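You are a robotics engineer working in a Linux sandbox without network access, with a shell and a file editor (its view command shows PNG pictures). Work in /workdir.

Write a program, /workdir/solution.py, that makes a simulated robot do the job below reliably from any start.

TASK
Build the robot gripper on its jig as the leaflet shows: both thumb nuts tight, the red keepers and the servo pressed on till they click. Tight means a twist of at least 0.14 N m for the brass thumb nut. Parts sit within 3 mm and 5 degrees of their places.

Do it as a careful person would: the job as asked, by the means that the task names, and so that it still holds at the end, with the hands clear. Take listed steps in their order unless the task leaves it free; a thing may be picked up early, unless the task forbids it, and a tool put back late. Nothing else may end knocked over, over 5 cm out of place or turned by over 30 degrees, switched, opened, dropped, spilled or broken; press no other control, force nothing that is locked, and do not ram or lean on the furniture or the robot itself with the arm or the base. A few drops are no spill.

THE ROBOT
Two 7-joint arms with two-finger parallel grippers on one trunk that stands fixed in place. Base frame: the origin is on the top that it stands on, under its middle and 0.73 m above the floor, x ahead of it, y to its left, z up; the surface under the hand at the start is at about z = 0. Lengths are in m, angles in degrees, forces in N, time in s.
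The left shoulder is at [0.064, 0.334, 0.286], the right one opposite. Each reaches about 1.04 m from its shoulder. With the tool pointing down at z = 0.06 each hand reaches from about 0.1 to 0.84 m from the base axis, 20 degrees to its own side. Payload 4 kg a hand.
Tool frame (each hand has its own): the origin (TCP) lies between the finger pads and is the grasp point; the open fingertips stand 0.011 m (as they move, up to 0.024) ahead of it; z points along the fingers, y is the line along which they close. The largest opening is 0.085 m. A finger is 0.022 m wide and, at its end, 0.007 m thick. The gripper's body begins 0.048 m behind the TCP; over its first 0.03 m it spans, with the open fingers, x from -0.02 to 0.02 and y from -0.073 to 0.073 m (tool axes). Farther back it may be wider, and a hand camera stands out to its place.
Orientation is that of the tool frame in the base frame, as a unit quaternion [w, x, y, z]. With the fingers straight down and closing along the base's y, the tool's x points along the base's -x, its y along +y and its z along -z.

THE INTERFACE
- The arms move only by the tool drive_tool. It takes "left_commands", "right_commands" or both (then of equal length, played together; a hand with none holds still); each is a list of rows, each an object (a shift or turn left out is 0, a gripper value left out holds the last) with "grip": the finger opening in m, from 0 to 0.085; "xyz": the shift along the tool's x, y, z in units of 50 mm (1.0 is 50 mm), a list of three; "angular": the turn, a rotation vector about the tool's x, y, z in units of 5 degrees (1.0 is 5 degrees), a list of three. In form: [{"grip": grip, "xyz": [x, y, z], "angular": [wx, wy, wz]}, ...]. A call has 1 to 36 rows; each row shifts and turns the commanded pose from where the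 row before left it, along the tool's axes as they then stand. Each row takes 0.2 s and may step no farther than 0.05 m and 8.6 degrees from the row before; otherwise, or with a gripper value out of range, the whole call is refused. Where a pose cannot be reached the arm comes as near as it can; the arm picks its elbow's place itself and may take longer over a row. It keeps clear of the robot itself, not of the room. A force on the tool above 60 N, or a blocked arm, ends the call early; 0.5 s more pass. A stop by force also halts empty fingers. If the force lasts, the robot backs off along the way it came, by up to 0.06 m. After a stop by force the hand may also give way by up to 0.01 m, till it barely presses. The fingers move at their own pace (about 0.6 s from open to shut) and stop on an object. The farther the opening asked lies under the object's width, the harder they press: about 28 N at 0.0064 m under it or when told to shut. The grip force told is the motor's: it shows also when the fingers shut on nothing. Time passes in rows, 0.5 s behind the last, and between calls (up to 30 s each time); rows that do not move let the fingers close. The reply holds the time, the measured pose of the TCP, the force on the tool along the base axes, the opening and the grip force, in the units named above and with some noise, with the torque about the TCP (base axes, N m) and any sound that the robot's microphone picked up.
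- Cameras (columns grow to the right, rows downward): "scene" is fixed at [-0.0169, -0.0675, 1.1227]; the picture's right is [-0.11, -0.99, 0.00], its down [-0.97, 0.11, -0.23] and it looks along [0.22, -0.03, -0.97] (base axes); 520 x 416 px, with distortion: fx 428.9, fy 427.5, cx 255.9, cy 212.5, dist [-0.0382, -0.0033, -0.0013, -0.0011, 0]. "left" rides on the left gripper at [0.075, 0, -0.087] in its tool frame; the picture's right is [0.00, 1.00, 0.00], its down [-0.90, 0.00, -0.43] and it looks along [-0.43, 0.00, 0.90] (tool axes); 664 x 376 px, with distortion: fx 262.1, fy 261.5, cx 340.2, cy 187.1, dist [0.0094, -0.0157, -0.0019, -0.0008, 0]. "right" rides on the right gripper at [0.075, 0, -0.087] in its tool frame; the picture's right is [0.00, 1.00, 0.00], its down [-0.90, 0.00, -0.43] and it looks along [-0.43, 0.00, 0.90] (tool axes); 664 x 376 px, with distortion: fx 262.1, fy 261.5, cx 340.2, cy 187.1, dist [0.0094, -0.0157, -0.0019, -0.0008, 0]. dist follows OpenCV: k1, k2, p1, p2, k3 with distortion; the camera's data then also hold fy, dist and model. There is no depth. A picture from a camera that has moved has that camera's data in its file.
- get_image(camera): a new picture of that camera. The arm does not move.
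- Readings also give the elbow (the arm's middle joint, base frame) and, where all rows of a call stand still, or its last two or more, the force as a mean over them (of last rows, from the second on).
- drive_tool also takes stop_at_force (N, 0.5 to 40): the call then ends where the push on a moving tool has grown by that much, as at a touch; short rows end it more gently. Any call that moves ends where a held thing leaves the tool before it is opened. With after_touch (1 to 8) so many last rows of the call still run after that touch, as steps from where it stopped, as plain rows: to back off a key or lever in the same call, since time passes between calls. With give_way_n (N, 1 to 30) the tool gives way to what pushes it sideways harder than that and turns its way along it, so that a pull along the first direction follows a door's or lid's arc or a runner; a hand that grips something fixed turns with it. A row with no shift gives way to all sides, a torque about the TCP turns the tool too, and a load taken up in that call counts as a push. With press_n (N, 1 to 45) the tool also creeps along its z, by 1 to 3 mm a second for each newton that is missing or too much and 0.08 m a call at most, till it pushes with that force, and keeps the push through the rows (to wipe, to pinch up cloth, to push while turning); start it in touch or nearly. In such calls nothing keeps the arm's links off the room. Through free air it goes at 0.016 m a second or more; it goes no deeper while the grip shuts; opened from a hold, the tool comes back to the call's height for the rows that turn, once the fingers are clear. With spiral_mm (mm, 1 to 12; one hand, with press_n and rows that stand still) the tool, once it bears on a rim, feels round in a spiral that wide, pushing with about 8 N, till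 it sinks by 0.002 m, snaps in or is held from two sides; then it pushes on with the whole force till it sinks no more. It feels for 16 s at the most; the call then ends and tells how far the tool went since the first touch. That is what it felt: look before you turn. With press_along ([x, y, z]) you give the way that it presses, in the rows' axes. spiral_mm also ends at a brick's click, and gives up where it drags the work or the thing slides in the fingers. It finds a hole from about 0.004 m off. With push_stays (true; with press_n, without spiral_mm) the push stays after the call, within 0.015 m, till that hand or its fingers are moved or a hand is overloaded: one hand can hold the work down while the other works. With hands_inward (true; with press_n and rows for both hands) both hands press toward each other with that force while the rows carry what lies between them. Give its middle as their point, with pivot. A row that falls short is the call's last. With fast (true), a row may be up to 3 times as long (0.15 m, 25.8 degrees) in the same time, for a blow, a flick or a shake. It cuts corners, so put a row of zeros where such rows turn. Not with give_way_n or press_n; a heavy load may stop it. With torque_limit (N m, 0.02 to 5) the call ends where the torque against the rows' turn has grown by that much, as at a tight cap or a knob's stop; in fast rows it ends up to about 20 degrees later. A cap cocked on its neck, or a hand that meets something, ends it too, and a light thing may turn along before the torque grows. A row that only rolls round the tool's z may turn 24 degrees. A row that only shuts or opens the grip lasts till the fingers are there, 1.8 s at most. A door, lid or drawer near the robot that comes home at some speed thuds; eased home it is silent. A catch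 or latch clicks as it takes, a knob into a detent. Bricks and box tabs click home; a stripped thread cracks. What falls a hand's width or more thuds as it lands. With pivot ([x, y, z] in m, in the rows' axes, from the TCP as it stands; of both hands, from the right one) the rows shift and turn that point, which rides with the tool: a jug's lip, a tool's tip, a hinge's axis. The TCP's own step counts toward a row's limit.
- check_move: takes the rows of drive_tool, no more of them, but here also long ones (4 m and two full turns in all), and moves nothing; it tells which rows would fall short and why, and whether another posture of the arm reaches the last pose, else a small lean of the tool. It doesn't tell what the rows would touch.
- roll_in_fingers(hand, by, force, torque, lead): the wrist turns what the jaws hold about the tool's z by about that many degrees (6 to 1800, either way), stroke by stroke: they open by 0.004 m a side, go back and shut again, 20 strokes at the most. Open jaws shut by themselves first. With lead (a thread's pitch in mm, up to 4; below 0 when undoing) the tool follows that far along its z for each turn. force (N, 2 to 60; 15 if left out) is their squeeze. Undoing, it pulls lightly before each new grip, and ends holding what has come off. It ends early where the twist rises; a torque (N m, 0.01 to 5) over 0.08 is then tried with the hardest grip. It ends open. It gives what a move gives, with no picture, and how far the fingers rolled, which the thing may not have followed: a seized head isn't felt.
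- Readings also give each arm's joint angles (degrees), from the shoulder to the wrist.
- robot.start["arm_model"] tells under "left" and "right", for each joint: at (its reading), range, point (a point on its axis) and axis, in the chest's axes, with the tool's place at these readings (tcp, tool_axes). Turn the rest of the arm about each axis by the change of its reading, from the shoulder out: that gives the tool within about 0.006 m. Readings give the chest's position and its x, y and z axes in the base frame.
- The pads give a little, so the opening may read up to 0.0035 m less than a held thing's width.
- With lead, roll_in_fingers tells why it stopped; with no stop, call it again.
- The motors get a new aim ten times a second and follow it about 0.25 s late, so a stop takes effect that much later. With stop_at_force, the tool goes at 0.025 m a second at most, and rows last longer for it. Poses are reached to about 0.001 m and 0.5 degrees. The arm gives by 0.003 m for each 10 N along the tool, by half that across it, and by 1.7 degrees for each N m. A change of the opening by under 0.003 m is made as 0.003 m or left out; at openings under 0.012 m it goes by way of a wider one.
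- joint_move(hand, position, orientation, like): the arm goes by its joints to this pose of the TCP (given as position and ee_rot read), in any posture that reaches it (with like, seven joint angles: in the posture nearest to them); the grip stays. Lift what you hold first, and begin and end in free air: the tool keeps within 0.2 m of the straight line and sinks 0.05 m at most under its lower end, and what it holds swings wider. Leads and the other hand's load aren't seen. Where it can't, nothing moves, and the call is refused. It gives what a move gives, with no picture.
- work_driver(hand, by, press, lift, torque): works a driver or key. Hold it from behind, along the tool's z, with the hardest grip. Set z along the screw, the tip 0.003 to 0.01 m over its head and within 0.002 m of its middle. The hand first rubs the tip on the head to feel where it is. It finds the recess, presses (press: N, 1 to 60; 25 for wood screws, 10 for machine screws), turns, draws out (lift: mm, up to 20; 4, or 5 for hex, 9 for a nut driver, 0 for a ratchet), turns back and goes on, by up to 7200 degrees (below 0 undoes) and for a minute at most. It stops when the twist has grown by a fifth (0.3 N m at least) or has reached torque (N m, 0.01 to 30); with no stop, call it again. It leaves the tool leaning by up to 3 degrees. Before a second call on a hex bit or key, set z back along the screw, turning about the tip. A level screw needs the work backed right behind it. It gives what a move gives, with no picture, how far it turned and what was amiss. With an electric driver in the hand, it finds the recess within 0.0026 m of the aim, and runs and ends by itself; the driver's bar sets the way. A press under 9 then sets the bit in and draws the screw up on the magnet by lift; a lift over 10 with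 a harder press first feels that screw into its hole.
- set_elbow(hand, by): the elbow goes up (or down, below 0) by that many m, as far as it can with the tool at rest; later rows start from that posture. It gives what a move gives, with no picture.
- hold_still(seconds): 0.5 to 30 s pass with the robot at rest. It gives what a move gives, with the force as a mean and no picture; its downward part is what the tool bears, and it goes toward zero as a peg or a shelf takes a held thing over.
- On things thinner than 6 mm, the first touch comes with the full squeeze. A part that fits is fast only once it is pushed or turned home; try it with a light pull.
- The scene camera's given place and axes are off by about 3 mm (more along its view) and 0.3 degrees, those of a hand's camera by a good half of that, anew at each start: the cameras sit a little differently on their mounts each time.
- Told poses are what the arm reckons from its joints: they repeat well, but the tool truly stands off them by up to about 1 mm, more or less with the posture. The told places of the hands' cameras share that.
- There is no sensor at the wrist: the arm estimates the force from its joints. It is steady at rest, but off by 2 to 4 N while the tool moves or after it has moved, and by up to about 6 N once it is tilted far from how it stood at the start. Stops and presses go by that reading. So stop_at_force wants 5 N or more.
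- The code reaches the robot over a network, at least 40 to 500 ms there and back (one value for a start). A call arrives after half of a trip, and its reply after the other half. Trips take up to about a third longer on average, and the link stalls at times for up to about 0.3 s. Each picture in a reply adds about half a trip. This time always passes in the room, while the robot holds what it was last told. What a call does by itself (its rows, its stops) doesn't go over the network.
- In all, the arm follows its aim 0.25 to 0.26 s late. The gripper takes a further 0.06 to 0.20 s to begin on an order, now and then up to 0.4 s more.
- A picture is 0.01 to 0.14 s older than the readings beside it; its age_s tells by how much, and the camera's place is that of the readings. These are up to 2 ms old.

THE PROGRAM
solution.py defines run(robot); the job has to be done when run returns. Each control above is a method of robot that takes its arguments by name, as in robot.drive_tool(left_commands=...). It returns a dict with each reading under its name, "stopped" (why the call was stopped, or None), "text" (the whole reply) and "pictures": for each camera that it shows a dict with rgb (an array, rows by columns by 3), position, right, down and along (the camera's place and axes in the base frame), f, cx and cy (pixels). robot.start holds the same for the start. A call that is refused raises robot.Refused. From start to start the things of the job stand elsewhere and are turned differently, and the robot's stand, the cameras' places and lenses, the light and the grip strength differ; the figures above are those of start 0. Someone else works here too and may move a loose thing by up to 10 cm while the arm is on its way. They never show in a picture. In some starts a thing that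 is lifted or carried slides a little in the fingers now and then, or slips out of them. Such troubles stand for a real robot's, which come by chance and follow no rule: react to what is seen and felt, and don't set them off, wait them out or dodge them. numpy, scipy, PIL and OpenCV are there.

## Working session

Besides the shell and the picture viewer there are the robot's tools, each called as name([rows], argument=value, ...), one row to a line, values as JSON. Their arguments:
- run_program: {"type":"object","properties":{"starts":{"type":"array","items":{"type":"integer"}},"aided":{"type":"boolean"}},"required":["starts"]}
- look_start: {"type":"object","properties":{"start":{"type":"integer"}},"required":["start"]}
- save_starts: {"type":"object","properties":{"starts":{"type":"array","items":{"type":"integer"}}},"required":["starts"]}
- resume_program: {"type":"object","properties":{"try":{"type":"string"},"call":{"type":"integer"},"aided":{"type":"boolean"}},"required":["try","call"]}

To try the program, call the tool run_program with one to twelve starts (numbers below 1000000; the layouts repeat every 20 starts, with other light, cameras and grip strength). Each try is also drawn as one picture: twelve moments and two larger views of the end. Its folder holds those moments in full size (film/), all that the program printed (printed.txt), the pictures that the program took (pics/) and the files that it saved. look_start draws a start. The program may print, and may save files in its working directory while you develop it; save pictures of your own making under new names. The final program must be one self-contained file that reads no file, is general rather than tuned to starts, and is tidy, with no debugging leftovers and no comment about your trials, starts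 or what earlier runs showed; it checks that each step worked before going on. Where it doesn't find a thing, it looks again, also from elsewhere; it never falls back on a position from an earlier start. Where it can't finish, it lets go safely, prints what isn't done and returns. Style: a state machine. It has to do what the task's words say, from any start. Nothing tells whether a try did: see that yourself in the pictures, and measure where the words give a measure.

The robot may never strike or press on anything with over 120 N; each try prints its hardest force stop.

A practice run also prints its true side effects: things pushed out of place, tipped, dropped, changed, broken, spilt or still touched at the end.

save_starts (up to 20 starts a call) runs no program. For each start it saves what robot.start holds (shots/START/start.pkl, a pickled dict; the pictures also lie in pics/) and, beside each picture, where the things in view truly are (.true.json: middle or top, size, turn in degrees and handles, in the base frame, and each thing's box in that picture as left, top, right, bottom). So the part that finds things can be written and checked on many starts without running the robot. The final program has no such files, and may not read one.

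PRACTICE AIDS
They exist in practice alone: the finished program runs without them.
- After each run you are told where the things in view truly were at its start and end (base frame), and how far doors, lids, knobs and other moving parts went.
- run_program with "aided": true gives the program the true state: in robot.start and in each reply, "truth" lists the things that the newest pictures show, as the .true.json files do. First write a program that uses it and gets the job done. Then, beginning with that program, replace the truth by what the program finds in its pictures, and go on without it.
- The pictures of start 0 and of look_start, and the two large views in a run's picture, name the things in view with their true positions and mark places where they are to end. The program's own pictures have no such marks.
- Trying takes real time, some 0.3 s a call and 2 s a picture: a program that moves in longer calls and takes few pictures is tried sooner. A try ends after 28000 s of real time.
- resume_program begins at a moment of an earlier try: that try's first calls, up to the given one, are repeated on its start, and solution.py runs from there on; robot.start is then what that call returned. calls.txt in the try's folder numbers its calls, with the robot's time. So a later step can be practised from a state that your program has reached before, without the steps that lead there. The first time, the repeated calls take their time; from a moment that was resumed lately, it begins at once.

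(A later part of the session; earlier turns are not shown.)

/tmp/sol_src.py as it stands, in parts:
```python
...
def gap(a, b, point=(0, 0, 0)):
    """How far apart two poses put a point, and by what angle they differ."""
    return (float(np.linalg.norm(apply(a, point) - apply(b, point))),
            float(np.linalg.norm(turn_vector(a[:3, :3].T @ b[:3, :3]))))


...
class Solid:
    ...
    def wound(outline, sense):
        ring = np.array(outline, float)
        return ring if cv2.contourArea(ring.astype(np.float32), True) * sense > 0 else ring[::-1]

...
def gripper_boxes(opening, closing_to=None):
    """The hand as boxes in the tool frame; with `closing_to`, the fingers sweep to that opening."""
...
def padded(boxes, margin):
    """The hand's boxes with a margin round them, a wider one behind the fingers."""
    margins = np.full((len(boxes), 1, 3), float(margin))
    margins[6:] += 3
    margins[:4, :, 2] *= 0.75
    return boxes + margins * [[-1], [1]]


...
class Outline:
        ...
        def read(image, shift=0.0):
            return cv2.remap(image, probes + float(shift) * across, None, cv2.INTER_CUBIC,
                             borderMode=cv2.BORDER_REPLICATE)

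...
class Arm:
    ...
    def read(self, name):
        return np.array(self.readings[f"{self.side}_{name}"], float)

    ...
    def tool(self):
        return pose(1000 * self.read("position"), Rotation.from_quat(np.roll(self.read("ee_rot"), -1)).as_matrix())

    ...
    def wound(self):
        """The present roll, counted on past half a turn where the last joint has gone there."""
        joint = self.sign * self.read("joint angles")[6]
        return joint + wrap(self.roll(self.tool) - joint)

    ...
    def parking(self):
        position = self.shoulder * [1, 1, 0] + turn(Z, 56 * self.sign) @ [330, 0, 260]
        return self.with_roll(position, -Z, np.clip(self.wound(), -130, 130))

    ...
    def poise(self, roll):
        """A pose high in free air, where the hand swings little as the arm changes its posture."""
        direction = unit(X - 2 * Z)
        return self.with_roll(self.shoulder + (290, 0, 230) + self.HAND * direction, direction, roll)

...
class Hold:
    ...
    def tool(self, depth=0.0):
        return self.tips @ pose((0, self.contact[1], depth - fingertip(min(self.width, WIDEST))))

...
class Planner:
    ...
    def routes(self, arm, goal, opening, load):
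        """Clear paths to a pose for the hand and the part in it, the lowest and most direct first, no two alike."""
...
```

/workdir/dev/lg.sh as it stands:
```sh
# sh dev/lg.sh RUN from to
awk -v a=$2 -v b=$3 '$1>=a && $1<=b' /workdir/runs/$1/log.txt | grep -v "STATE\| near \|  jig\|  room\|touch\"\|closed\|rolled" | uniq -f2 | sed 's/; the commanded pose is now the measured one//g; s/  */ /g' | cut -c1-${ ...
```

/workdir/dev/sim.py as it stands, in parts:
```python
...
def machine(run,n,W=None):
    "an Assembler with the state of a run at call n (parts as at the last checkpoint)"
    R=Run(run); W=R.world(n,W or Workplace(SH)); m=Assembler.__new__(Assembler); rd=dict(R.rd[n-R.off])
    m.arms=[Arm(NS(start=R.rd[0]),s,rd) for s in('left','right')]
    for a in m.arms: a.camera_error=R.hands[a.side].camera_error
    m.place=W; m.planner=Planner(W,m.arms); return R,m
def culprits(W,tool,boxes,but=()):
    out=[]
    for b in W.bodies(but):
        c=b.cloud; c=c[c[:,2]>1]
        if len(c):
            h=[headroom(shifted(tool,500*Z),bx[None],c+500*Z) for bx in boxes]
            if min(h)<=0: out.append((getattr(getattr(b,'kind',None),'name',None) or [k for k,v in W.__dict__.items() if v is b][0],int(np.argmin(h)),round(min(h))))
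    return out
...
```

run_program(starts=[21,32,23,26,33,28,31,34,35,30,37,20], aided=true)

```text
start 21: the program ran to its end; ended at 1522 s after 757 calls; force stops 0; side effects: none; picture: runs/020_start21/film.png
truly, at the start (base frame, m): yellow-dot gripper finger middle [0.293, 0.414, 0.025], turned 174.0 degrees; yellow gear arm middle [0.147, -0.455, 0.008], turned -53.0 degrees; orange link middle [0.232, -0.323, 0.009], turned -87.0 degrees; blue-dot gripper finger middle [0.269, 0.067, 0.026], turned -170.0 degrees; blue gear arm middle [0.315, -0.232, 0.017], turned -125.0 degrees; orange link middle [0.305, -0.336, 0.009], turned -86.0 degrees; aluminium wrist stub middle [0.365, -0.104, 0.012], turned 52.0 degrees; white cover plate middle [0.325, 0.265, 0.02], turned 180.0 degrees; red pin keeper middle [0.236, -0.405, 0.009], turned 2.0 degrees; red pin keeper middle [0.291, -0.425, 0.011], turned -90.0 degrees; brass thumb nut middle [0.26, -0.107, 0.015], turned -62.0 degrees; brass thumb nut middle [0.442, 0.058, 0.007], turned 138.0 degrees; black servo middle [0.363, -0.408, 0.023], turned 44.0 degrees; leaflet middle [0.575, -0.027, 0.133], turned -89.0 degrees
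truly, at the end (base frame, m): white palm plate middle [0.27, 0.01, 0.029], turned -180.0 degrees; yellow-dot gripper finger middle [0.311, -0.081, 0.023], turned 166.0 degrees; yellow gear arm middle [0.3, -0.022, 0.028], turned -180.0 degrees; orange link middle [0.299, -0.054, 0.025], turned -35.0 degrees; blue-dot gripper finger middle [0.229, -0.081, 0.023], turned -166.0 degrees; blue gear arm middle [0.24, -0.022, 0.025], turned 179.0 degrees; orange link middle [0.241, -0.054, 0.025], turned 34.0 degrees; aluminium wrist stub middle [0.27, 0.073, 0.025], turned 180.0 degrees; white cover plate middle [0.274, 0.01, 0.037], turned -180.0 degrees; red pin keeper middle [0.218, -0.054, 0.034], turned 14.0 degrees; red pin keeper middle [0.322, -0.053, 0.034], turned 166.0 degrees; brass thumb nut middle [0.27, 0.024, 0.045], turned -180.0 degrees; brass thumb nut middle [0.27, 0.07, 0.045], turned 67.0 degrees; black servo middle [0.277, -0.012, 0.054], turned -180.0 degrees
Trouble in state 'lay_down': there is no place to look from
Trouble in state 'approach': there is no place to look from
The gripper is built.

start 32: the program ran to its end; ended at 1394 s after 669 calls; force stops 0; side effects: none; picture: runs/020_start32/film.png
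truly, at the start (base frame, m): white palm plate middle [0.272, 0.306, 0.033], turned 134.0 degrees; yellow-dot gripper finger middle [0.232, 0.459, 0.018], turned 18.0 degrees; yellow gear arm middle [0.266, 0.064, 0.016], turned 20.0 degrees; orange link middle [0.261, -0.309, 0.009], turned -99.0 degrees; blue-dot gripper finger middle [0.376, 0.03, 0.023], turned 120.0 degrees; blue gear arm middle [0.365, -0.232, 0.017], turned -125.0 degrees; orange link middle [0.37, -0.327, 0.009], turned -97.0 degrees; aluminium wrist stub middle [0.436, 0.504, 0.01], turned -113.0 degrees; white cover plate middle [0.454, 0.349, 0.015], turned 70.0 degrees; red pin keeper middle [0.32, -0.35, 0.017], turned -3.0 degrees; red pin keeper middle [0.36, -0.406, 0.009], turned -9.0 degrees; brass thumb nut middle [0.536, -0.283, 0.007], turned -143.0 degrees; brass thumb nut middle [0.372, -0.069, 0.015], turned -18.0 degrees; black servo middle [0.449, -0.435, 0.023], turned -76.0 degrees; leaflet middle [0.625, -0.014, 0.133], turned -91.0 degrees
truly, at the end (base frame, m): white palm plate middle [0.32, 0.01, 0.029], turned 180.0 degrees; yellow-dot gripper finger middle [0.361, -0.081, 0.023], turned 166.0 degrees; yellow gear arm middle [0.35, -0.022, 0.028], turned -180.0 degrees; orange link middle [0.291, -0.054, 0.025], turned -145.0 degrees; blue-dot gripper finger middle [0.279, -0.081, 0.023], turned -166.0 degrees; blue gear arm middle [0.29, -0.022, 0.025], turned -179.0 degrees; orange link middle [0.348, -0.054, 0.025], turned -35.0 degrees; aluminium wrist stub middle [0.32, 0.073, 0.025], turned -180.0 degrees; white cover plate middle [0.323, 0.01, 0.037], turned 180.0 degrees; red pin keeper middle [0.268, -0.054, 0.034], turned 14.0 degrees; red pin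 keeper middle [0.372, -0.053, 0.034], turned -14.0 degrees; brass thumb nut middle [0.32, 0.07, 0.045], turned -177.0 degrees; brass thumb nut middle [0.32, 0.024, 0.045], turned -17.0 degrees; black servo middle [0.326, -0.012, 0.054], turned 180.0 degrees
Trouble in state 'lay_down': there is no place to look from
The gripper is built.

start 23: the program ran to its end; ended at 2901 s after 834 calls; force stops 0; side effects: none; picture: runs/020_start23/film.png
truly, at the start (base frame, m): white palm plate middle [0.224, 0.219, 0.033], turned -45.0 degrees; yellow gear arm middle [0.396, -0.064, 0.008], turned -95.0 degrees; orange link middle [0.305, -0.412, 0.009], turned -96.0 degrees; blue-dot gripper finger middle [0.315, 0.061, 0.023], turned 178.0 degrees; blue gear arm middle [0.323, -0.268, 0.017], turned -125.0 degrees; orange link middle [0.237, -0.359, 0.009], turned -91.0 degrees; aluminium wrist stub middle [0.211, -0.188, 0.014], turned 22.0 degrees; white cover plate middle [0.208, 0.051, 0.016], turned -153.0 degrees; red pin keeper middle [0.22, -0.475, 0.017], turned 0.0 degrees; red pin keeper middle [0.27, -0.475, 0.017], turned 0.0 degrees; brass thumb nut middle [0.386, -0.366, 0.011], turned 36.0 degrees; brass thumb nut middle [0.255, -0.068, 0.017], turned 43.0 degrees; leaflet middle [0.568, -0.091, 0.133], turned -91.0 degrees
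truly, at the end (base frame, m): white palm plate middle [0.27, -0.04, 0.029], turned -180.0 degrees; yellow-dot gripper finger middle [0.311, -0.131, 0.023], turned 166.0 degrees; yellow gear arm middle [0.3, -0.072, 0.028], turned 180.0 degrees; orange link middle [0.299, -0.104, 0.025], turned -35.0 degrees; blue-dot gripper finger middle [0.229, -0.131, 0.023], turned -166.0 degrees; blue gear arm middle [0.24, -0.071, 0.025], turned 180.0 degrees; orange link middle [0.241, -0.104, 0.025], turned 35.0 degrees; aluminium wrist stub middle [0.269, 0.025, 0.025], turned -179.0 degrees; white cover plate middle [0.273, -0.039, 0.037], turned -180.0 degrees; red pin keeper middle [0.322, -0.103, 0.034], turned 166.0 degrees; red pin keeper middle [0.218, -0.103, 0.034], turned 14.0 degrees; brass thumb nut middle [0.269, 0.02, 0.045], turned 47.0 degrees; brass thumb nut middle [0.488, 0.295, 0.007], turned 53.0 degrees
Trouble in state 'tighten': stopped in row 2 (right hand): the held thing left the tool; the commanded pose is now the measured one
Trouble in state 'tighten': stopped in row 2 (right hand): the held thing left the tool; the commanded pose is now the measured one
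Not done: thumb nut, thumb nut, servo

start 26: the program ran to its end; ended at 371 s after 161 calls; force stops 0; side effects: none; picture: runs/020_start26/film.png
truly, at the start (base frame, m): white palm plate middle [0.232, 0.167, 0.028], turned 84.0 degrees; yellow-dot gripper finger middle [0.246, 0.63, 0.015], turned -96.0 degrees; yellow gear arm middle [0.341, 0.258, 0.019], turned 140.0 degrees; orange link middle [0.283, -0.169, 0.009], turned -95.0 degrees; blue-dot gripper finger middle [0.21, 0.364, 0.015], turned 16.0 degrees; blue gear arm middle [0.363, -0.087, 0.017], turned -124.0 degrees; orange link middle [0.441, -0.09, 0.009], turned -59.0 degrees; aluminium wrist stub middle [0.351, 0.114, 0.018], turned 165.0 degrees; white cover plate middle [0.417, 0.577, 0.012], turned 80.0 degrees; red pin keeper middle [0.37, -0.185, 0.009], turned 13.0 degrees; red pin keeper middle [0.418, -0.166, 0.009], turned 11.0 degrees; brass thumb nut middle [0.322, 0.018, 0.015], turned -83.0 degrees; brass thumb nut middle [0.481, 0.187, 0.007], turned 71.0 degrees; black servo middle [0.152, -0.215, 0.019], turned -43.0 degrees; leaflet middle [0.622, 0.162, 0.133], turned -90.0 degrees
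truly, at the end (base frame, m): white palm plate middle [0.232, 0.167, 0.028], turned 84.0 degrees; yellow-dot gripper finger middle [0.246, 0.63, 0.015], turned -96.0 degrees; yellow gear arm middle [0.341, 0.258, 0.019], turned 140.0 degrees; orange link middle [0.283, -0.169, 0.009], turned -95.0 degrees; blue-dot gripper finger middle [0.21, 0.364, 0.015], turned 16.0 degrees; blue gear arm middle [0.363, -0.087, 0.017], turned -124.0 degrees; orange link middle [0.441, -0.09, 0.009], turned -59.0 degrees; aluminium wrist stub middle [0.563, -0.221, 0.012], turned 160.0 degrees; white cover plate middle [0.417, 0.577, 0.012], turned 80.0 degrees; red pin keeper middle [0.37, -0.185, 0.009], turned 13.0 degrees; red pin keeper middle [0.418, -0.166, 0.009], turned 11.0 degrees; brass thumb nut middle [0.547, -0.218, 0.007], turned 149.0 degrees; brass thumb nut middle [0.481, 0.187, 0.007], turned 71.0 degrees; black servo middle [0.152, -0.215, 0.019], turned -43.0 degrees
Trouble in state 'put_aside': stopped in row 5 (right hand): the held thing left the tool; the commanded pose is now the measured one
Trouble in state 'approach': there is no place to look from
Trouble in state 'approach': there is no place to look from
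Trouble in state 'approach': there is no place to look from
Trouble in state 'approach': there is no place to look from
Trouble in state 'approach': there is no place to look from
Trouble in state 'approach': there is no place to look from
Trouble in state 'approach': there is no place to look from
Trouble in state 'approach': there is no place to look from
Trouble in state 'approach': there is no place to look from
Trouble in state 'approach': there is no place to look from
Trouble in state 'approach': there is no place to look from
Trouble in state 'approach': there is no place to look from
Trouble in state 'approach': there is no place to look from
Trouble in state 'approach': there is no place to look from
Trouble in state 'approach': there is no place to look from
Trouble in state 'approach': there is no place to look from
Trouble in state 'approach': there is no place to look from
Trouble in state 'approach': there is no place to look from
Trouble in state 'approach': there is no place to look from
Trouble in state 'approach': there is no place to look from
Trouble in state 'approach': there is no place to look from
Trouble in state 'approach': there is no place to look from
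Trouble in state 'approach': there is no place to look from
Trouble in state 'approach': there is no place to look from
Trouble in state 'approach': there is no place to look from
Trouble in state 'approach': there is no place to look from
Trouble in state 'approach': there is no place to look from
Trouble in state 'approach': there is no place to look from
Trouble in state 'approach': there is no place to look from
Not done: palm plate, blue-dot finger, yellow-dot finger, orange link, orange link, blue gear arm, yellow gear arm, wrist stub, red keeper, red keeper, cover plate, thumb nut, thumb nut, servo

start 33: the program ran to its end; ended at 424 s after 185 calls; force stops 0; side effects: none; picture: runs/020_start33/film.png
truly, at the start (base frame, m): white palm plate middle [0.353, 0.344, 0.032], turned 3.0 degrees; yellow-dot gripper finger middle [0.356, 0.644, 0.015], turned 120.0 degrees; yellow gear arm middle [0.471, -0.047, 0.012], turned 39.0 degrees; orange link middle [0.258, -0.202, 0.009], turned -90.0 degrees; blue-dot gripper finger middle [0.459, 0.472, 0.022], turned -37.0 degrees; blue gear arm middle [0.366, -0.09, 0.017], turned -121.0 degrees; orange link middle [0.378, -0.209, 0.009], turned -98.0 degrees; aluminium wrist stub middle [0.227, 0.058, 0.011], turned -6.0 degrees; white cover plate middle [0.388, 0.175, 0.016], turned -24.0 degrees; red pin keeper middle [0.27, -0.275, 0.017], turned 0.0 degrees; red pin keeper middle [0.32, -0.275, 0.017], turned 0.0 degrees; brass thumb nut middle [0.199, -0.307, 0.007], turned 11.0 degrees; black servo middle [0.515, -0.143, 0.019], turned -171.0 degrees; leaflet middle [0.618, 0.164, 0.133], turned -90.0 degrees
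truly, at the end (base frame, m): white palm plate middle [0.353, 0.344, 0.032], turned 3.0 degrees; yellow-dot gripper finger middle [0.356, 0.644, 0.015], turned 120.0 degrees; yellow gear arm middle [0.471, -0.047, 0.012], turned 39.0 degrees; orange link middle [0.258, -0.202, 0.009], turned -90.0 degrees; blue-dot gripper finger middle [0.459, 0.472, 0.022], turned -37.0 degrees; blue gear arm middle [0.366, -0.09, 0.017], turned -121.0 degrees; orange link middle [0.378, -0.209, 0.009], turned -98.0 degrees; aluminium wrist stub middle [0.227, 0.058, 0.011], turned -6.0 degrees; white cover plate middle [0.388, 0.175, 0.016], turned -24.0 degrees; red pin keeper middle [0.27, -0.275, 0.017], turned 0.0 degrees; red pin keeper middle [0.32, -0.275, 0.017], turned 0.0 degrees; brass thumb nut middle [0.01, 0.174, 0.007], turned 131.0 degrees; brass thumb nut middle [0.199, -0.307, 0.007], turned 11.0 degrees; black servo middle [0.515, -0.143, 0.019], turned -171.0 degrees
Trouble in state 'approach': there is no place to look from
Trouble in state 'approach': there is no place to look from
Trouble in state 'approach': there is no place to look from
Trouble in state 'approach': there is no place to look from
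Trouble in state 'approach': there is no place to look from
Trouble in state 'approach': there is no place to look from
Trouble in state 'approach': there is no place to look from
Trouble in state 'approach': there is no place to look from
Trouble in state 'approach': there is no place to look from
Trouble in state 'approach': there is no place to look from
Trouble in state 'approach': there is no place to look from
Trouble in state 'approach': there is no place to look from
Trouble in state 'approach': there is no place to look from
Trouble in state 'approach': there is no place to look from
Trouble in state 'approach': there is no place to look from
Trouble in state 'approach': there is no place to look from
Trouble in state 'approach': there is no place to look from
Trouble in state 'approach': there is no place to look from
Trouble in state 'approach': there is no place to look from
Trouble in state 'approach': there is no place to look from
Trouble in state 'approach': there is no place to look from
Trouble in state 'approach': there is no place to look from
Trouble in state 'approach': there is no place to look from
Trouble in state 'approach': there is no place to look from
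Trouble in state 'approach': there is no place to look from
Trouble in state 'approach': there is no place to look from
Trouble in state 'approach': there is no place to look from
Trouble in state 'approach': there is no place to look from
Trouble in state 'approach': there is no place to look from
Trouble in state 'approach': there is no place to look from
Not done: palm plate, blue-dot finger, yellow-dot finger, orange link, orange link, blue gear arm, yellow gear arm, wrist stub, red keeper, red keeper, cover plate, thumb nut, thumb nut, servo

start 28: the program ran to its end; ended at 1554 s after 689 calls; force stops 0; side effects: none; picture: runs/020_start28/film.png
truly, at the start (base frame, m): white palm plate middle [0.167, 0.119, 0.021], turned 98.0 degrees; yellow-dot gripper finger middle [0.39, 0.591, 0.017], turned 48.0 degrees; yellow gear arm middle [0.197, 0.038, 0.008], turned 8.0 degrees; orange link middle [0.259, -0.186, 0.009], turned -93.0 degrees; blue-dot gripper finger middle [0.48, 0.48, 0.023], turned -94.0 degrees; blue gear arm middle [0.365, -0.131, 0.017], turned -125.0 degrees; orange link middle [0.373, -0.227, 0.009], turned -87.0 degrees; aluminium wrist stub middle [0.389, 0.082, 0.013], turned 94.0 degrees; white cover plate middle [0.428, 0.355, 0.02], turned 35.0 degrees; red pin keeper middle [0.27, -0.325, 0.017], turned 0.0 degrees; red pin keeper middle [0.373, -0.303, 0.009], turned 32.0 degrees; brass thumb nut middle [0.41, 0.024, 0.007], turned 104.0 degrees; brass thumb nut middle [0.445, -0.201, 0.011], turned -127.0 degrees; black servo middle [0.287, -0.391, 0.019], turned 144.0 degrees; leaflet middle [0.617, 0.2, 0.133], turned -90.0 degrees
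truly, at the end (base frame, m): white palm plate middle [0.32, 0.11, 0.029], turned 180.0 degrees; yellow-dot gripper finger middle [0.361, 0.019, 0.023], turned 166.0 degrees; yellow gear arm middle [0.35, 0.078, 0.028], turned -180.0 degrees; orange link middle [0.348, 0.046, 0.025], turned -35.0 degrees; blue-dot gripper finger middle [0.279, 0.019, 0.023], turned -166.0 degrees; blue gear arm middle [0.29, 0.079, 0.025], turned -179.0 degrees; orange link middle [0.291, 0.046, 0.025], turned -144.0 degrees; aluminium wrist stub middle [0.32, 0.174, 0.025], turned 179.0 degrees; white cover plate middle [0.323, 0.11, 0.037], turned 180.0 degrees; red pin keeper middle [0.372, 0.047, 0.034], turned -14.0 degrees; red pin keeper middle [0.268, 0.047, 0.034], turned 14.0 degrees; brass thumb nut middle [0.32, 0.17, 0.045], turned 30.0 degrees; brass thumb nut middle [0.32, 0.124, 0.045], turned -133.0 degrees; black servo middle [0.326, 0.088, 0.054], turned 180.0 degrees; leaflet middle [0.617, 0.2, 0.133], turned -90.0 degrees
Trouble in state 'carry': test drop
Trouble in state 'carry': test drop
Trouble in state 'grasp': the arm finds no way there
Trouble in state 'grasp': the arm finds no way there
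Trouble in state 'grasp': the arm finds no way there
Trouble in state 'grasp': the arm finds no way there
Trouble in state 'grasp': the arm finds no way there
Trouble in state 'grasp': the arm finds no way there
Trouble in state 'put_aside': test drop
The gripper is built.

start 31: the program ran to its end; ended at 602 s after 327 calls; force stops 0; side effects: none; picture: runs/020_start31/film.png
truly, at the start (base frame, m): white palm plate middle [0.399, 0.233, 0.029], turned 89.0 degrees; yellow-dot gripper finger middle [0.305, 0.572, 0.018], turned -167.0 degrees; yellow gear arm middle [0.338, 0.133, 0.016], turned -138.0 degrees; orange link middle [0.377, -0.253, 0.009], turned -119.0 degrees; blue-dot gripper finger middle [0.469, 0.431, 0.019], turned 58.0 degrees; blue gear arm middle [0.365, -0.132, 0.017], turned -125.0 degrees; orange link middle [0.32, -0.245, 0.017], turned -90.0 degrees; aluminium wrist stub middle [0.154, 0.281, 0.01], turned -163.0 degrees; white cover plate middle [0.481, 0.1, 0.008], turned 2.0 degrees; red pin keeper middle [0.27, -0.325, 0.017], turned 0.0 degrees; red pin keeper middle [0.32, -0.325, 0.017], turned 0.0 degrees; brass thumb nut middle [0.515, -0.216, 0.007], turned 128.0 degrees; brass thumb nut middle [0.517, -0.168, 0.007], turned 60.0 degrees; black servo middle [0.306, 0.014, 0.027], turned 36.0 degrees; leaflet middle [0.624, 0.1, 0.133], turned -90.0 degrees
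truly, at the end (base frame, m): white palm plate middle [0.32, 0.11, 0.029], turned 180.0 degrees; yellow-dot gripper finger middle [0.361, 0.019, 0.023], turned 166.0 degrees; orange link middle [0.348, 0.047, 0.025], turned -35.0 degrees; blue-dot gripper finger middle [0.279, 0.019, 0.023], turned -166.0 degrees; blue gear arm middle [0.29, 0.079, 0.025], turned 180.0 degrees; orange link middle [0.292, 0.047, 0.025], turned -145.0 degrees; aluminium wrist stub middle [0.154, 0.281, 0.01], turned -163.0 degrees; white cover plate middle [0.481, 0.1, 0.008], turned 2.0 degrees; red pin keeper middle [0.27, -0.325, 0.017], turned 0.0 degrees; red pin keeper middle [0.32, -0.325, 0.017], turned 0.0 degrees; brass thumb nut middle [0.515, -0.216, 0.007], turned 128.0 degrees; brass thumb nut middle [0.517, -0.168, 0.007], turned 60.0 degrees; black servo middle [0.564, -0.275, 0.019], turned 29.0 degrees; leaflet middle [0.624, 0.1, 0.133], turned -90.0 degrees
Trouble in state 'carry': test drop
Trouble in state 'carry': test drop
Trouble in state 'approach': there is no place to look from
Trouble in state 'approach': there is no place to look from
Trouble in state 'approach': there is no place to look from
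Trouble in state 'approach': there is no place to look from
Trouble in state 'approach': there is no place to look from
Trouble in state 'approach': there is no place to look from
Trouble in state 'approach': there is no place to look from
Trouble in state 'approach': there is no place to look from
Trouble in state 'approach': there is no place to look from
Trouble in state 'approach': there is no place to look from
Trouble in state 'approach': there is no place to look from
Trouble in state 'approach': there is no place to look from
Trouble in state 'approach': there is no place to look from
Trouble in state 'approach': there is no place to look from
Trouble in state 'approach': there is no place to look from
Trouble in state 'approach': there is no place to look from
Trouble in state 'approach': there is no place to look from
Trouble in state 'approach': there is no place to look from
Trouble in state 'approach': there is no place to look from
Trouble in state 'approach': there is no place to look from
Trouble in state 'approach': there is no place to look from
Trouble in state 'approach': there is no place to look from
Trouble in state 'approach': there is no place to look from
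Trouble in state 'approach': there is no place to look from
Trouble in state 'approach': there is no place to look from
Trouble in state 'approach': there is no place to look from
Trouble in state 'approach': there is no place to look from
Trouble in state 'approach': there is no place to look from
Not done: yellow gear arm, wrist stub, red keeper, red keeper, cover plate, thumb nut, thumb nut, servo

start 34: the program ran to its end; ended at 7172 s after 1262 calls; force stops 0; side effects: none; picture: runs/020_start34/film.png
truly, at the start (base frame, m): white palm plate middle [0.311, 0.159, 0.033], turned -94.0 degrees; yellow-dot gripper finger middle [0.549, 0.227, 0.015], turned -11.0 degrees; yellow gear arm middle [0.208, -0.285, 0.008], turned 137.0 degrees; orange link middle [0.285, -0.371, 0.009], turned -89.0 degrees; blue-dot gripper finger middle [0.47, 0.232, 0.02], turned 19.0 degrees; blue gear arm middle [0.368, -0.287, 0.017], turned -142.0 degrees; orange link middle [0.358, -0.412, 0.009], turned -98.0 degrees; aluminium wrist stub middle [0.463, -0.021, 0.01], turned 143.0 degrees; white cover plate middle [0.196, 0.023, 0.012], turned -36.0 degrees; red pin keeper middle [0.27, -0.475, 0.017], turned 0.0 degrees; red pin keeper middle [0.32, -0.475, 0.017], turned 0.0 degrees; brass thumb nut middle [0.365, -0.482, 0.011], turned 52.0 degrees; brass thumb nut middle [0.29, -0.124, 0.015], turned -159.0 degrees; black servo middle [0.389, -0.144, 0.027], turned -104.0 degrees; leaflet middle [0.624, -0.05, 0.133], turned -90.0 degrees
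truly, at the end (base frame, m): white palm plate middle [0.32, -0.04, 0.029], turned 180.0 degrees; yellow-dot gripper finger middle [0.36, -0.131, 0.023], turned 166.0 degrees; yellow gear arm middle [0.35, -0.072, 0.028], turned 179.0 degrees; orange link middle [0.291, -0.104, 0.025], turned 36.0 degrees; blue-dot gripper finger middle [0.279, -0.131, 0.023], turned -166.0 degrees; blue gear arm middle [0.29, -0.071, 0.025], turned -180.0 degrees; orange link middle [0.349, -0.104, 0.025], turned -36.0 degrees; aluminium wrist stub middle [0.32, 0.025, 0.025], turned -179.0 degrees; white cover plate middle [0.323, -0.04, 0.037], turned 180.0 degrees; red pin keeper middle [0.372, -0.104, 0.034], turned 165.0 degrees; red pin keeper middle [0.268, -0.104, 0.034], turned 14.0 degrees; brass thumb nut middle [0.365, -0.482, 0.011], turned 52.0 degrees; brass thumb nut middle [0.32, 0.021, 0.045], turned -42.0 degrees; black servo middle [0.546, -0.439, 0.019], turned -103.0 degrees
Trouble in state 'put_aside': test drop
Trouble in state 'carry': test drop
Trouble in state 'carry': test drop
Trouble in state 'carry': test drop
Trouble in state 'carry': test drop
Trouble in state 'tighten': stopped in row 3 (right hand): the held thing left the tool; the commanded pose is now the measured one
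Trouble in state 'tighten': stopped in row 3 (right hand): the held thing left the tool; the commanded pose is now the measured one
Not done: thumb nut, thumb nut, servo

start 35: the program ran to its end; ended at 568 s after 338 calls; force stops 0; side effects: none; picture: runs/020_start35/film.png
truly, at the start (base frame, m): white palm plate middle [0.278, 0.393, 0.033], turned -95.0 degrees; yellow-dot gripper finger middle [0.316, 0.123, 0.023], turned -127.0 degrees; yellow gear arm middle [0.236, -0.094, 0.014], turned -169.0 degrees; orange link middle [0.283, -0.253, 0.009], turned -90.0 degrees; blue-dot gripper finger middle [0.398, 0.476, 0.025], turned -73.0 degrees; blue gear arm middle [0.362, -0.13, 0.017], turned -139.0 degrees; orange link middle [0.378, -0.242, 0.009], turned -119.0 degrees; aluminium wrist stub middle [0.41, 0.266, 0.01], turned -94.0 degrees; white cover plate middle [0.237, 0.484, 0.017], turned 92.0 degrees; red pin keeper middle [0.27, -0.325, 0.017], turned 0.0 degrees; red pin keeper middle [0.352, -0.32, 0.009], turned -3.0 degrees; brass thumb nut middle [0.229, -0.014, 0.007], turned 136.0 degrees; brass thumb nut middle [0.426, -0.252, 0.011], turned -78.0 degrees; leaflet middle [0.62, 0.05, 0.133], turned -87.0 degrees
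truly, at the end (base frame, m): white palm plate middle [0.32, 0.11, 0.029], turned 180.0 degrees; yellow-dot gripper finger middle [0.361, 0.019, 0.023], turned 167.0 degrees; yellow gear arm middle [0.35, 0.078, 0.028], turned 180.0 degrees; orange link middle [0.291, 0.046, 0.025], turned -145.0 degrees; blue-dot gripper finger middle [0.279, 0.019, 0.023], turned -166.0 degrees; blue gear arm middle [0.29, 0.079, 0.025], turned -180.0 degrees; orange link middle [0.349, 0.046, 0.025], turned -35.0 degrees; aluminium wrist stub middle [0.42, 0.256, 0.01], turned -91.0 degrees; white cover plate middle [0.237, 0.484, 0.017], turned 92.0 degrees; red pin keeper middle [0.27, -0.325, 0.017], turned 0.0 degrees; red pin keeper middle [0.353, -0.32, 0.009], turned -4.0 degrees; brass thumb nut middle [0.229, -0.014, 0.007], turned 136.0 degrees; brass thumb nut middle [0.426, -0.252, 0.011], turned -78.0 degrees; leaflet middle [0.62, 0.05, 0.133], turned -87.0 degrees
Trouble in state 'carry': test drop
Trouble in state 'put_aside': test drop
Trouble in state 'approach': there is no place to look from
Trouble in state 'approach': there is no place to look from
Trouble in state 'approach': there is no place to look from
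Trouble in state 'approach': there is no place to look from
Trouble in state 'approach': there is no place to look from
Trouble in state 'approach': there is no place to look from
Trouble in state 'approach': there is no place to look from
Trouble in state 'approach': there is no place to look from
Trouble in state 'approach': there is no place to look from
Trouble in state 'approach': there is no place to look from
Trouble in state 'approach': there is no place to look from
Trouble in state 'approach': there is no place to look from
Trouble in state 'approach': there is no place to look from
Trouble in state 'approach': there is no place to look from
Trouble in state 'approach': there is no place to look from
Trouble in state 'approach': there is no place to look from
Trouble in state 'approach': there is no place to look from
Trouble in state 'approach': there is no place to look from
Trouble in state 'approach': there is no place to look from
Trouble in state 'approach': there is no place to look from
Trouble in state 'approach': there is no place to look from
Trouble in state 'approach': there is no place to look from
Trouble in state 'approach': there is no place to look from
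Trouble in state 'approach': there is no place to look from
Trouble in state 'approach': there is no place to look from
Trouble in state 'approach': there is no place to look from
Trouble in state 'approach': there is no place to look from
Trouble in state 'approach': there is no place to look from
Not done: wrist stub, red keeper, red keeper, cover plate, thumb nut, thumb nut, servo

start 30: the program ran to its end; ended at 282 s after 98 calls; force stops 0; side effects: none; picture: runs/020_start30/film.png
truly, at the start (base frame, m): white palm plate middle [0.247, 0.468, 0.033], turned 78.0 degrees; yellow-dot gripper finger middle [0.26, 0.326, 0.014], turned 10.0 degrees; yellow gear arm middle [0.34, -0.19, 0.016], turned -54.0 degrees; orange link middle [0.24, -0.204, 0.01], turned -86.0 degrees; blue-dot gripper finger middle [0.483, 0.49, 0.017], turned 97.0 degrees; blue gear arm middle [0.31, -0.073, 0.017], turned -129.0 degrees; orange link middle [0.282, -0.193, 0.009], turned -91.0 degrees; aluminium wrist stub middle [0.283, 0.159, 0.018], turned 109.0 degrees; white cover plate middle [0.207, 0.25, 0.017], turned 96.0 degrees; red pin keeper middle [0.22, -0.275, 0.017], turned 0.0 degrees; red pin keeper middle [0.27, -0.275, 0.017], turned 0.0 degrees; brass thumb nut middle [0.48, -0.139, 0.007], turned -121.0 degrees; brass thumb nut middle [0.212, -0.32, 0.007], turned 23.0 degrees; black servo middle [0.253, 0.069, 0.027], turned -76.0 degrees; leaflet middle [0.58, 0.149, 0.133], turned -91.0 degrees
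truly, at the end (base frame, m): white palm plate middle [0.247, 0.468, 0.033], turned 78.0 degrees; yellow-dot gripper finger middle [0.26, 0.326, 0.014], turned 10.0 degrees; yellow gear arm middle [0.34, -0.19, 0.016], turned -54.0 degrees; orange link middle [0.24, -0.204, 0.01], turned -86.0 degrees; blue-dot gripper finger middle [0.483, 0.49, 0.017], turned 97.0 degrees; blue gear arm middle [0.31, -0.073, 0.017], turned -129.0 degrees; orange link middle [0.282, -0.193, 0.009], turned -91.0 degrees; aluminium wrist stub middle [0.283, 0.159, 0.018], turned 109.0 degrees; white cover plate middle [0.207, 0.25, 0.017], turned 96.0 degrees; red pin keeper middle [0.22, -0.275, 0.017], turned 0.0 degrees; red pin keeper middle [0.27, -0.275, 0.017], turned 0.0 degrees; brass thumb nut middle [0.48, -0.139, 0.007], turned -121.0 degrees; brass thumb nut middle [0.212, -0.32, 0.007], turned 23.0 degrees; black servo middle [0.499, -0.236, 0.019], turned -73.0 degrees; leaflet middle [0.58, 0.149, 0.133], turned -91.0 degrees
Trouble in state 'approach': there is no place to look from
Trouble in state 'approach': there is no place to look from
Trouble in state 'approach': there is no place to look from
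Trouble in state 'approach': there is no place to look from
Trouble in state 'approach': there is no place to look from
Trouble in state 'approach': there is no place to look from
Trouble in state 'approach': there is no place to look from
Trouble in state 'approach': there is no place to look from
Trouble in state 'approach': there is no place to look from
Trouble in state 'approach': there is no place to look from
Trouble in state 'approach': there is no place to look from
Trouble in state 'approach': there is no place to look from
Trouble in state 'approach': there is no place to look from
Trouble in state 'approach': there is no place to look from
Trouble in state 'approach': there is no place to look from
Trouble in state 'approach': there is no place to look from
Trouble in state 'approach': there is no place to look from
Trouble in state 'approach': there is no place to look from
Trouble in state 'approach': there is no place to look from
Trouble in state 'approach': there is no place to look from
Trouble in state 'approach': there is no place to look from
Trouble in state 'approach': there is no place to look from
Trouble in state 'approach': there is no place to look from
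Trouble in state 'approach': there is no place to look from
Trouble in state 'approach': there is no place to look from
Trouble in state 'approach': there is no place to look from
Trouble in state 'approach': there is no place to look from
Trouble in state 'approach': there is no place to look from
Not done: palm plate, blue-dot finger, yellow-dot finger, orange link, orange link, blue gear arm, yellow gear arm, wrist stub, red keeper, red keeper, cover plate, thumb nut, thumb nut, servo

start 37: the program ran to its end; ended at 1496 s after 628 calls; force stops 0; side effects: none; picture: runs/020_start37/film.png
truly, at the start (base frame, m): white palm plate middle [0.381, 0.236, 0.033], turned -85.0 degrees; yellow-dot gripper finger middle [0.522, 0.229, 0.015], turned -15.0 degrees; yellow gear arm middle [0.199, -0.504, 0.008], turned -87.0 degrees; orange link middle [0.251, -0.389, 0.01], turned -97.0 degrees; blue-dot gripper finger middle [0.295, 0.391, 0.022], turned 158.0 degrees; blue gear arm middle [0.365, -0.282, 0.017], turned -125.0 degrees; orange link middle [0.304, -0.403, 0.009], turned -90.0 degrees; aluminium wrist stub middle [0.223, 0.079, 0.016], turned 73.0 degrees; white cover plate middle [0.384, 0.091, 0.018], turned -6.0 degrees; red pin keeper middle [0.27, -0.475, 0.017], turned 0.0 degrees; red pin keeper middle [0.352, -0.453, 0.009], turned 22.0 degrees; brass thumb nut middle [0.478, -0.391, 0.011], turned 91.0 degrees; leaflet middle [0.619, -0.08, 0.133], turned -93.0 degrees
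truly, at the end (base frame, m): white palm plate middle [0.32, -0.04, 0.029], turned -180.0 degrees; yellow-dot gripper finger middle [0.361, -0.131, 0.023], turned 166.0 degrees; orange link middle [0.349, -0.104, 0.025], turned -35.0 degrees; blue-dot gripper finger middle [0.279, -0.131, 0.023], turned -166.0 degrees; orange link middle [0.292, -0.104, 0.025], turned 35.0 degrees; white cover plate middle [0.323, -0.04, 0.037], turned 180.0 degrees; red pin keeper middle [0.268, -0.103, 0.034], turned 14.0 degrees; red pin keeper middle [0.372, -0.103, 0.034], turned 165.0 degrees; black servo middle [0.326, -0.062, 0.054], turned 180.0 degrees
Trouble in state 'carry': stopped in row 31 (right hand): the held thing left the tool; the commanded pose is now the measured one
The gripper is built.

start 20: the program ran to its end; ended at 1363 s after 618 calls; force stops 0; side effects: none; picture: runs/020_start20/film.png
truly, at the start (base frame, m): yellow-dot gripper finger middle [0.394, 0.427, 0.015], turned 100.0 degrees; yellow gear arm middle [0.303, 0.011, 0.016], turned 9.0 degrees; orange link middle [0.252, -0.397, 0.01], turned -85.0 degrees; blue-dot gripper finger middle [0.426, 0.084, 0.015], turned 41.0 degrees; blue gear arm middle [0.365, -0.281, 0.017], turned -125.0 degrees; orange link middle [0.358, -0.413, 0.009], turned -92.0 degrees; aluminium wrist stub middle [0.469, 0.268, 0.016], turned 160.0 degrees; white cover plate middle [0.183, 0.04, 0.011], turned 43.0 degrees; red pin keeper middle [0.27, -0.475, 0.017], turned 0.0 degrees; red pin keeper middle [0.32, -0.475, 0.017], turned 0.0 degrees; brass thumb nut middle [0.315, -0.08, 0.015], turned 93.0 degrees; brass thumb nut middle [0.27, -0.126, 0.015], turned 65.0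 degrees; black servo middle [0.608, -0.32, 0.019], turned 33.0 degrees; leaflet middle [0.62, -0.05, 0.133], turned -91.0 degrees
truly, at the end (base frame, m): white palm plate middle [0.32, -0.04, 0.029], turned -180.0 degrees; yellow-dot gripper finger middle [0.361, -0.131, 0.023], turned 166.0 degrees; yellow gear arm middle [0.35, -0.072, 0.028], turned -179.0 degrees; orange link middle [0.349, -0.104, 0.025], turned -35.0 degrees; blue-dot gripper finger middle [0.279, -0.131, 0.023], turned -166.0 degrees; blue gear arm middle [0.29, -0.072, 0.025], turned 179.0 degrees; orange link middle [0.292, -0.104, 0.025], turned -146.0 degrees; aluminium wrist stub middle [0.32, 0.024, 0.025], turned -180.0 degrees; white cover plate middle [0.324, -0.04, 0.037], turned -180.0 degrees; red pin keeper middle [0.268, -0.103, 0.034], turned 14.0 degrees; red pin keeper middle [0.372, -0.103, 0.034], turned -14.0 degrees; brass thumb nut middle [0.32, 0.02, 0.045], turned 11.0 degrees; brass thumb nut middle [0.32, -0.026, 0.045], turned 67.0 degrees; black servo middle [0.326, -0.062, 0.054], turned -180.0 degrees
Trouble in state 'put_aside': stopped in row 9 (right hand): the held thing left the tool; the commanded pose is now the measured one
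Trouble in state 'approach': there is no place to look from
The gripper is built.
```

```bash
cd /workdir; for s in 30 35 31 26 33; do echo == $s; n=$(grep "no place" runs/020_start$s/log.txt | head -1 | cut -d' ' -f1); sh dev/lg.sh 020_start$s $((n-14)) $((n+3)) 230 | tail -9; done
```

```text
== 30
69 150s STRAIGHTEN left [ -3.6 8.6 60.6 110.5 -8.3 65.4 -118.6]
69 150s plan wrist stub left move cost 8.32 w 24.00 36.00 hold [-47.8 0. 3.9] [ 0.2 0. -0.98] at [271. 157. 37.] roll -10 to [404. 165. 34.] -77
69 150s TROUBLE there is no place to look from
70 154s STRAIGHTEN left [ -3.6 8.6 60.6 110.5 -8.3 65.4 -118.6]
70 154s plan wrist stub left move cost 8.32 w 24.00 36.00 hold [-47.8 0. 3.9] [ 0.2 0. -0.98] at [271. 157. 37.] roll -10 to [404. 165. 34.] -77
70 154s TROUBLE there is no place to look from
71 158s STRAIGHTEN left [ -3.6 8.6 60.6 110.5 -8.3 65.4 -118.6]
71 158s plan wrist stub left move cost 8.32 w 24.00 36.00 hold [-47.8 0. 3.9] [ 0.2 0. -0.98] at [271. 157. 37.] roll -10 to [404. 165. 34.] -77
71 158s TROUBLE there is no place to look from
== 35
303 486s ! drive_tool {'stopped': 'stopped in row 3 (right hand): it sank and bears again, or is held from two sides', 'the right tool went since the first touch': [0.0007, -0.0011, -0.016], 'stopped in row 3 (right hand)': 'it sa
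303 486s SPIRAL [ 0.51 -0.19 0.3 ] 1.29 [0.9 0.7 2. ]
308 491s inspect yellow gear arm 0.70 [-0.02 -0.06 -0.01] [ 0.13 0.42 -0.02] (true-est [1.2 1.6 0.2] tilt 0)
308 491s plan wrist stub left mount cost 5.52 w 24.00 31.00 hold [-48. 0. 4.8] [ 0. 0. -1.] at [427. 269. 33.] roll 21 to [320. 158. 49.] 57
308 491s TROUBLE there is no place to look from
310 497s plan wrist stub left mount cost 5.52 w 24.00 31.00 hold [-48. 0. 4.8] [ 0. 0. -1.] at [427. 269. 33.] roll 21 to [320. 158. 49.] 57
310 497s TROUBLE there is no place to look from
311 500s plan wrist stub left mount cost 5.52 w 24.00 31.00 hold [-48. 0. 4.8] [ 0. 0. -1.] at [427. 269. 33.] roll 21 to [320. 158. 49.] 57
311 500s TROUBLE there is no place to look from
== 31
288 511s held 0.67 d [1.15 0.63 0.59] rot [ 0. -0.19 -0.07] open 12.90
292 518s short blue gear arm -0.19 [ 0.13 0.15 -0.19] 0.31 [-1.1 -1. 5.3]
297 524s inspect blue gear arm 0.65 [-0.16 0.3 -0.22] [-0.41 -0.34 -0.29] (true-est [-0.6 5.3 0.3] tilt 0)
297 524s plan yellow gear arm left mount cost 3.84 w 13.01 25.01 hold [27. 0. 4.] [ 0. 0. -1.] at [569. 490. 28.] roll 18 to [359. 72. 48.] -6
297 524s TROUBLE there is no place to look from
299 530s plan yellow gear arm left mount cost 3.84 w 13.01 25.01 hold [27. 0. 4.] [ 0. 0. -1.] at [569. 490. 28.] roll 18 to [359. 72. 48.] -6
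299 530s TROUBLE there is no place to look from
300 533s plan yellow gear arm left mount cost 3.84 w 13.01 25.01 hold [27. 0. 4.] [ 0. 0. -1.] at [569. 490. 28.] roll 18 to [359. 72. 48.] -6
300 533s TROUBLE there is no place to look from
== 26
132 239s STRAIGHTEN left [ -43.1 6.1 14.3 109.3 -1.6 64.9 -128. ]
132 239s plan yellow gear arm left move cost 6.68 w 13.01 20.01 hold [27.2 0. 3.7] [ 0.2 -0. -0.98] at [350. 255. 38.] roll -87 to [455. 257. 28.] -79
132 239s TROUBLE there is no place to look from
133 244s STRAIGHTEN left [ -43.1 6.1 14.3 109.3 -1.6 64.9 -128. ]
133 244s plan yellow gear arm left move cost 6.68 w 13.01 20.01 hold [27.2 0. 3.7] [ 0.2 -0. -0.98] at [350. 255. 38.] roll -87 to [455. 257. 28.] -79
133 244s TROUBLE there is no place to look from
134 249s STRAIGHTEN left [ -43.1 6.1 14.3 109.3 -1.6 64.9 -128. ]
134 249s plan yellow gear arm left move cost 6.68 w 13.01 20.01 hold [27.2 0. 3.7] [ 0.2 -0. -0.98] at [350. 255. 38.] roll -87 to [455. 257. 28.] -79
134 249s TROUBLE there is no place to look from
== 33
113 219s part thumb nut ([ 94.7 152.6 10. ] tilt 90.00) score 0.64 (true-est [-0.7 -1.6 0. ] tilt 90)
113 219s STRAIGHTEN left [ 3.2 10.9 69.6 110.4 -11. 66.2 -115.3]
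113 219s plan thumb nut right move cost 16.97 w 20.00 32.00 hold [-0. -1.4 9.6] [-0. -0.77 0.64] at [ 82. 153. 27.] roll -37 to [212. 257. 28.] -122
113 219s TROUBLE there is no place to look from
115 229s STRAIGHTEN left [ 3.2 10.9 69.6 110.4 -11. 66.2 -115.3]
115 229s plan thumb nut right move cost 17.59 w 20.00 32.00 hold [-0. 3.2 15. ] [-0. -0.5 0.87] at [ 82. 153. 25.] roll 153 to [ 545. -225. 27.] 32
115 229s TROUBLE there is no place to look from
116 238s STRAIGHTEN left [ 3.2 10.9 69.6 110.4 -11. 66.2 -115.3]
116 238s plan thumb nut right move cost 18.68 w 20.00 32.00 hold [-0. -1.4 9.6] [-0. -0.77 0.64] at [ 82. 153. 27.] roll 143 to [212. 257. 28.] 58
```

```bash
cd /workdir/dev; python3 - <<'E'
from sim import *
for r,n in (('020_start30',70),('020_start35',310),('020_start31',299),('020_start26',133)):
    R,m=machine(r,n); W=m.place; s=W.table.spots
    print(r,s[:,:2].min(0),s[:,:2].max(0))
    for a in m.arms:
        print(a.side,a.tool[:3,3].round(),round(a.wound()),a.read('joint angles'),gap(a.tool,a.parking()),culprits(W,a.tool,padded(gripper_boxes(85),9)),culprits(W,a.parking(),padded(gripper_boxes(85),9)),len(list(itertools.islice(m.planner.routes(a,a.parking(),85,None),1))),len(list(itertools.islice(m.planner.routes(a,a.poise(-110),85,None),1))))
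E
```

```text
models 1.343841791152954
020_start30 [ -96. -512.] [688. 788.]
left [244. 604. 260.] -130 [  -3.6    8.6   60.6  110.5   -8.3   65.4 -118.6] (0.7253165843412356, 0.07438608759380057) [] [] 1 1
right [ 496. -223.  110.] -79 [  9.9  33.8 -12.9 101.8  19.5  47.5  70.4] (480.7535430918448, 82.11046784873517) [] [('walls', 9, -254)] 0 1
020_start35 [ -44. -556.] [736. 744.]
left [244. 603. 260.] 58 [-47.5   5.9   9.6 109.5  -1.   64.5  59.6] (0.7073340086172389, 0.18115255023548668) [] [] 1 1
right [350.  76. 111.] 89 [ 69.1  38.7  23.5  92.6 -18.2  52.5 -73.9] (704.1900042458351, 110.67172723949992) [] [('walls', 7, -76)] 0 1
020_start31 [ -48. -560.] [740. 744.]
left [244. 603. 261.] 61 [-32.3   5.9  26.6 110.   -3.   64.7  64.5] (0.9679855761255316, 0.16568976699206195) [] [] 1 1
right [292.  75. 110.] 25 [ 60.2  34.1   0.3  98.9  -0.3  46.8 -24.5] (696.337769718528, 116.05766594092704) [] [('walls', 10, -61)] 0 1
020_start26 [ -48. -512.] [740. 788.]
left [246. 603. 261.] -130 [ -43.1    6.1   14.3  109.3   -1.6   64.9 -128. ] (1.287060729111417, 0.13622725346937292) [] [] 1 1
right [ 489. -330.  239.] -59 [ -3.7   5.5  -3.7 121.4   1.   26.6  59. ] (366.9362510282331, 61.74312509810666) [] [('walls', 9, -254)] 0 1
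```

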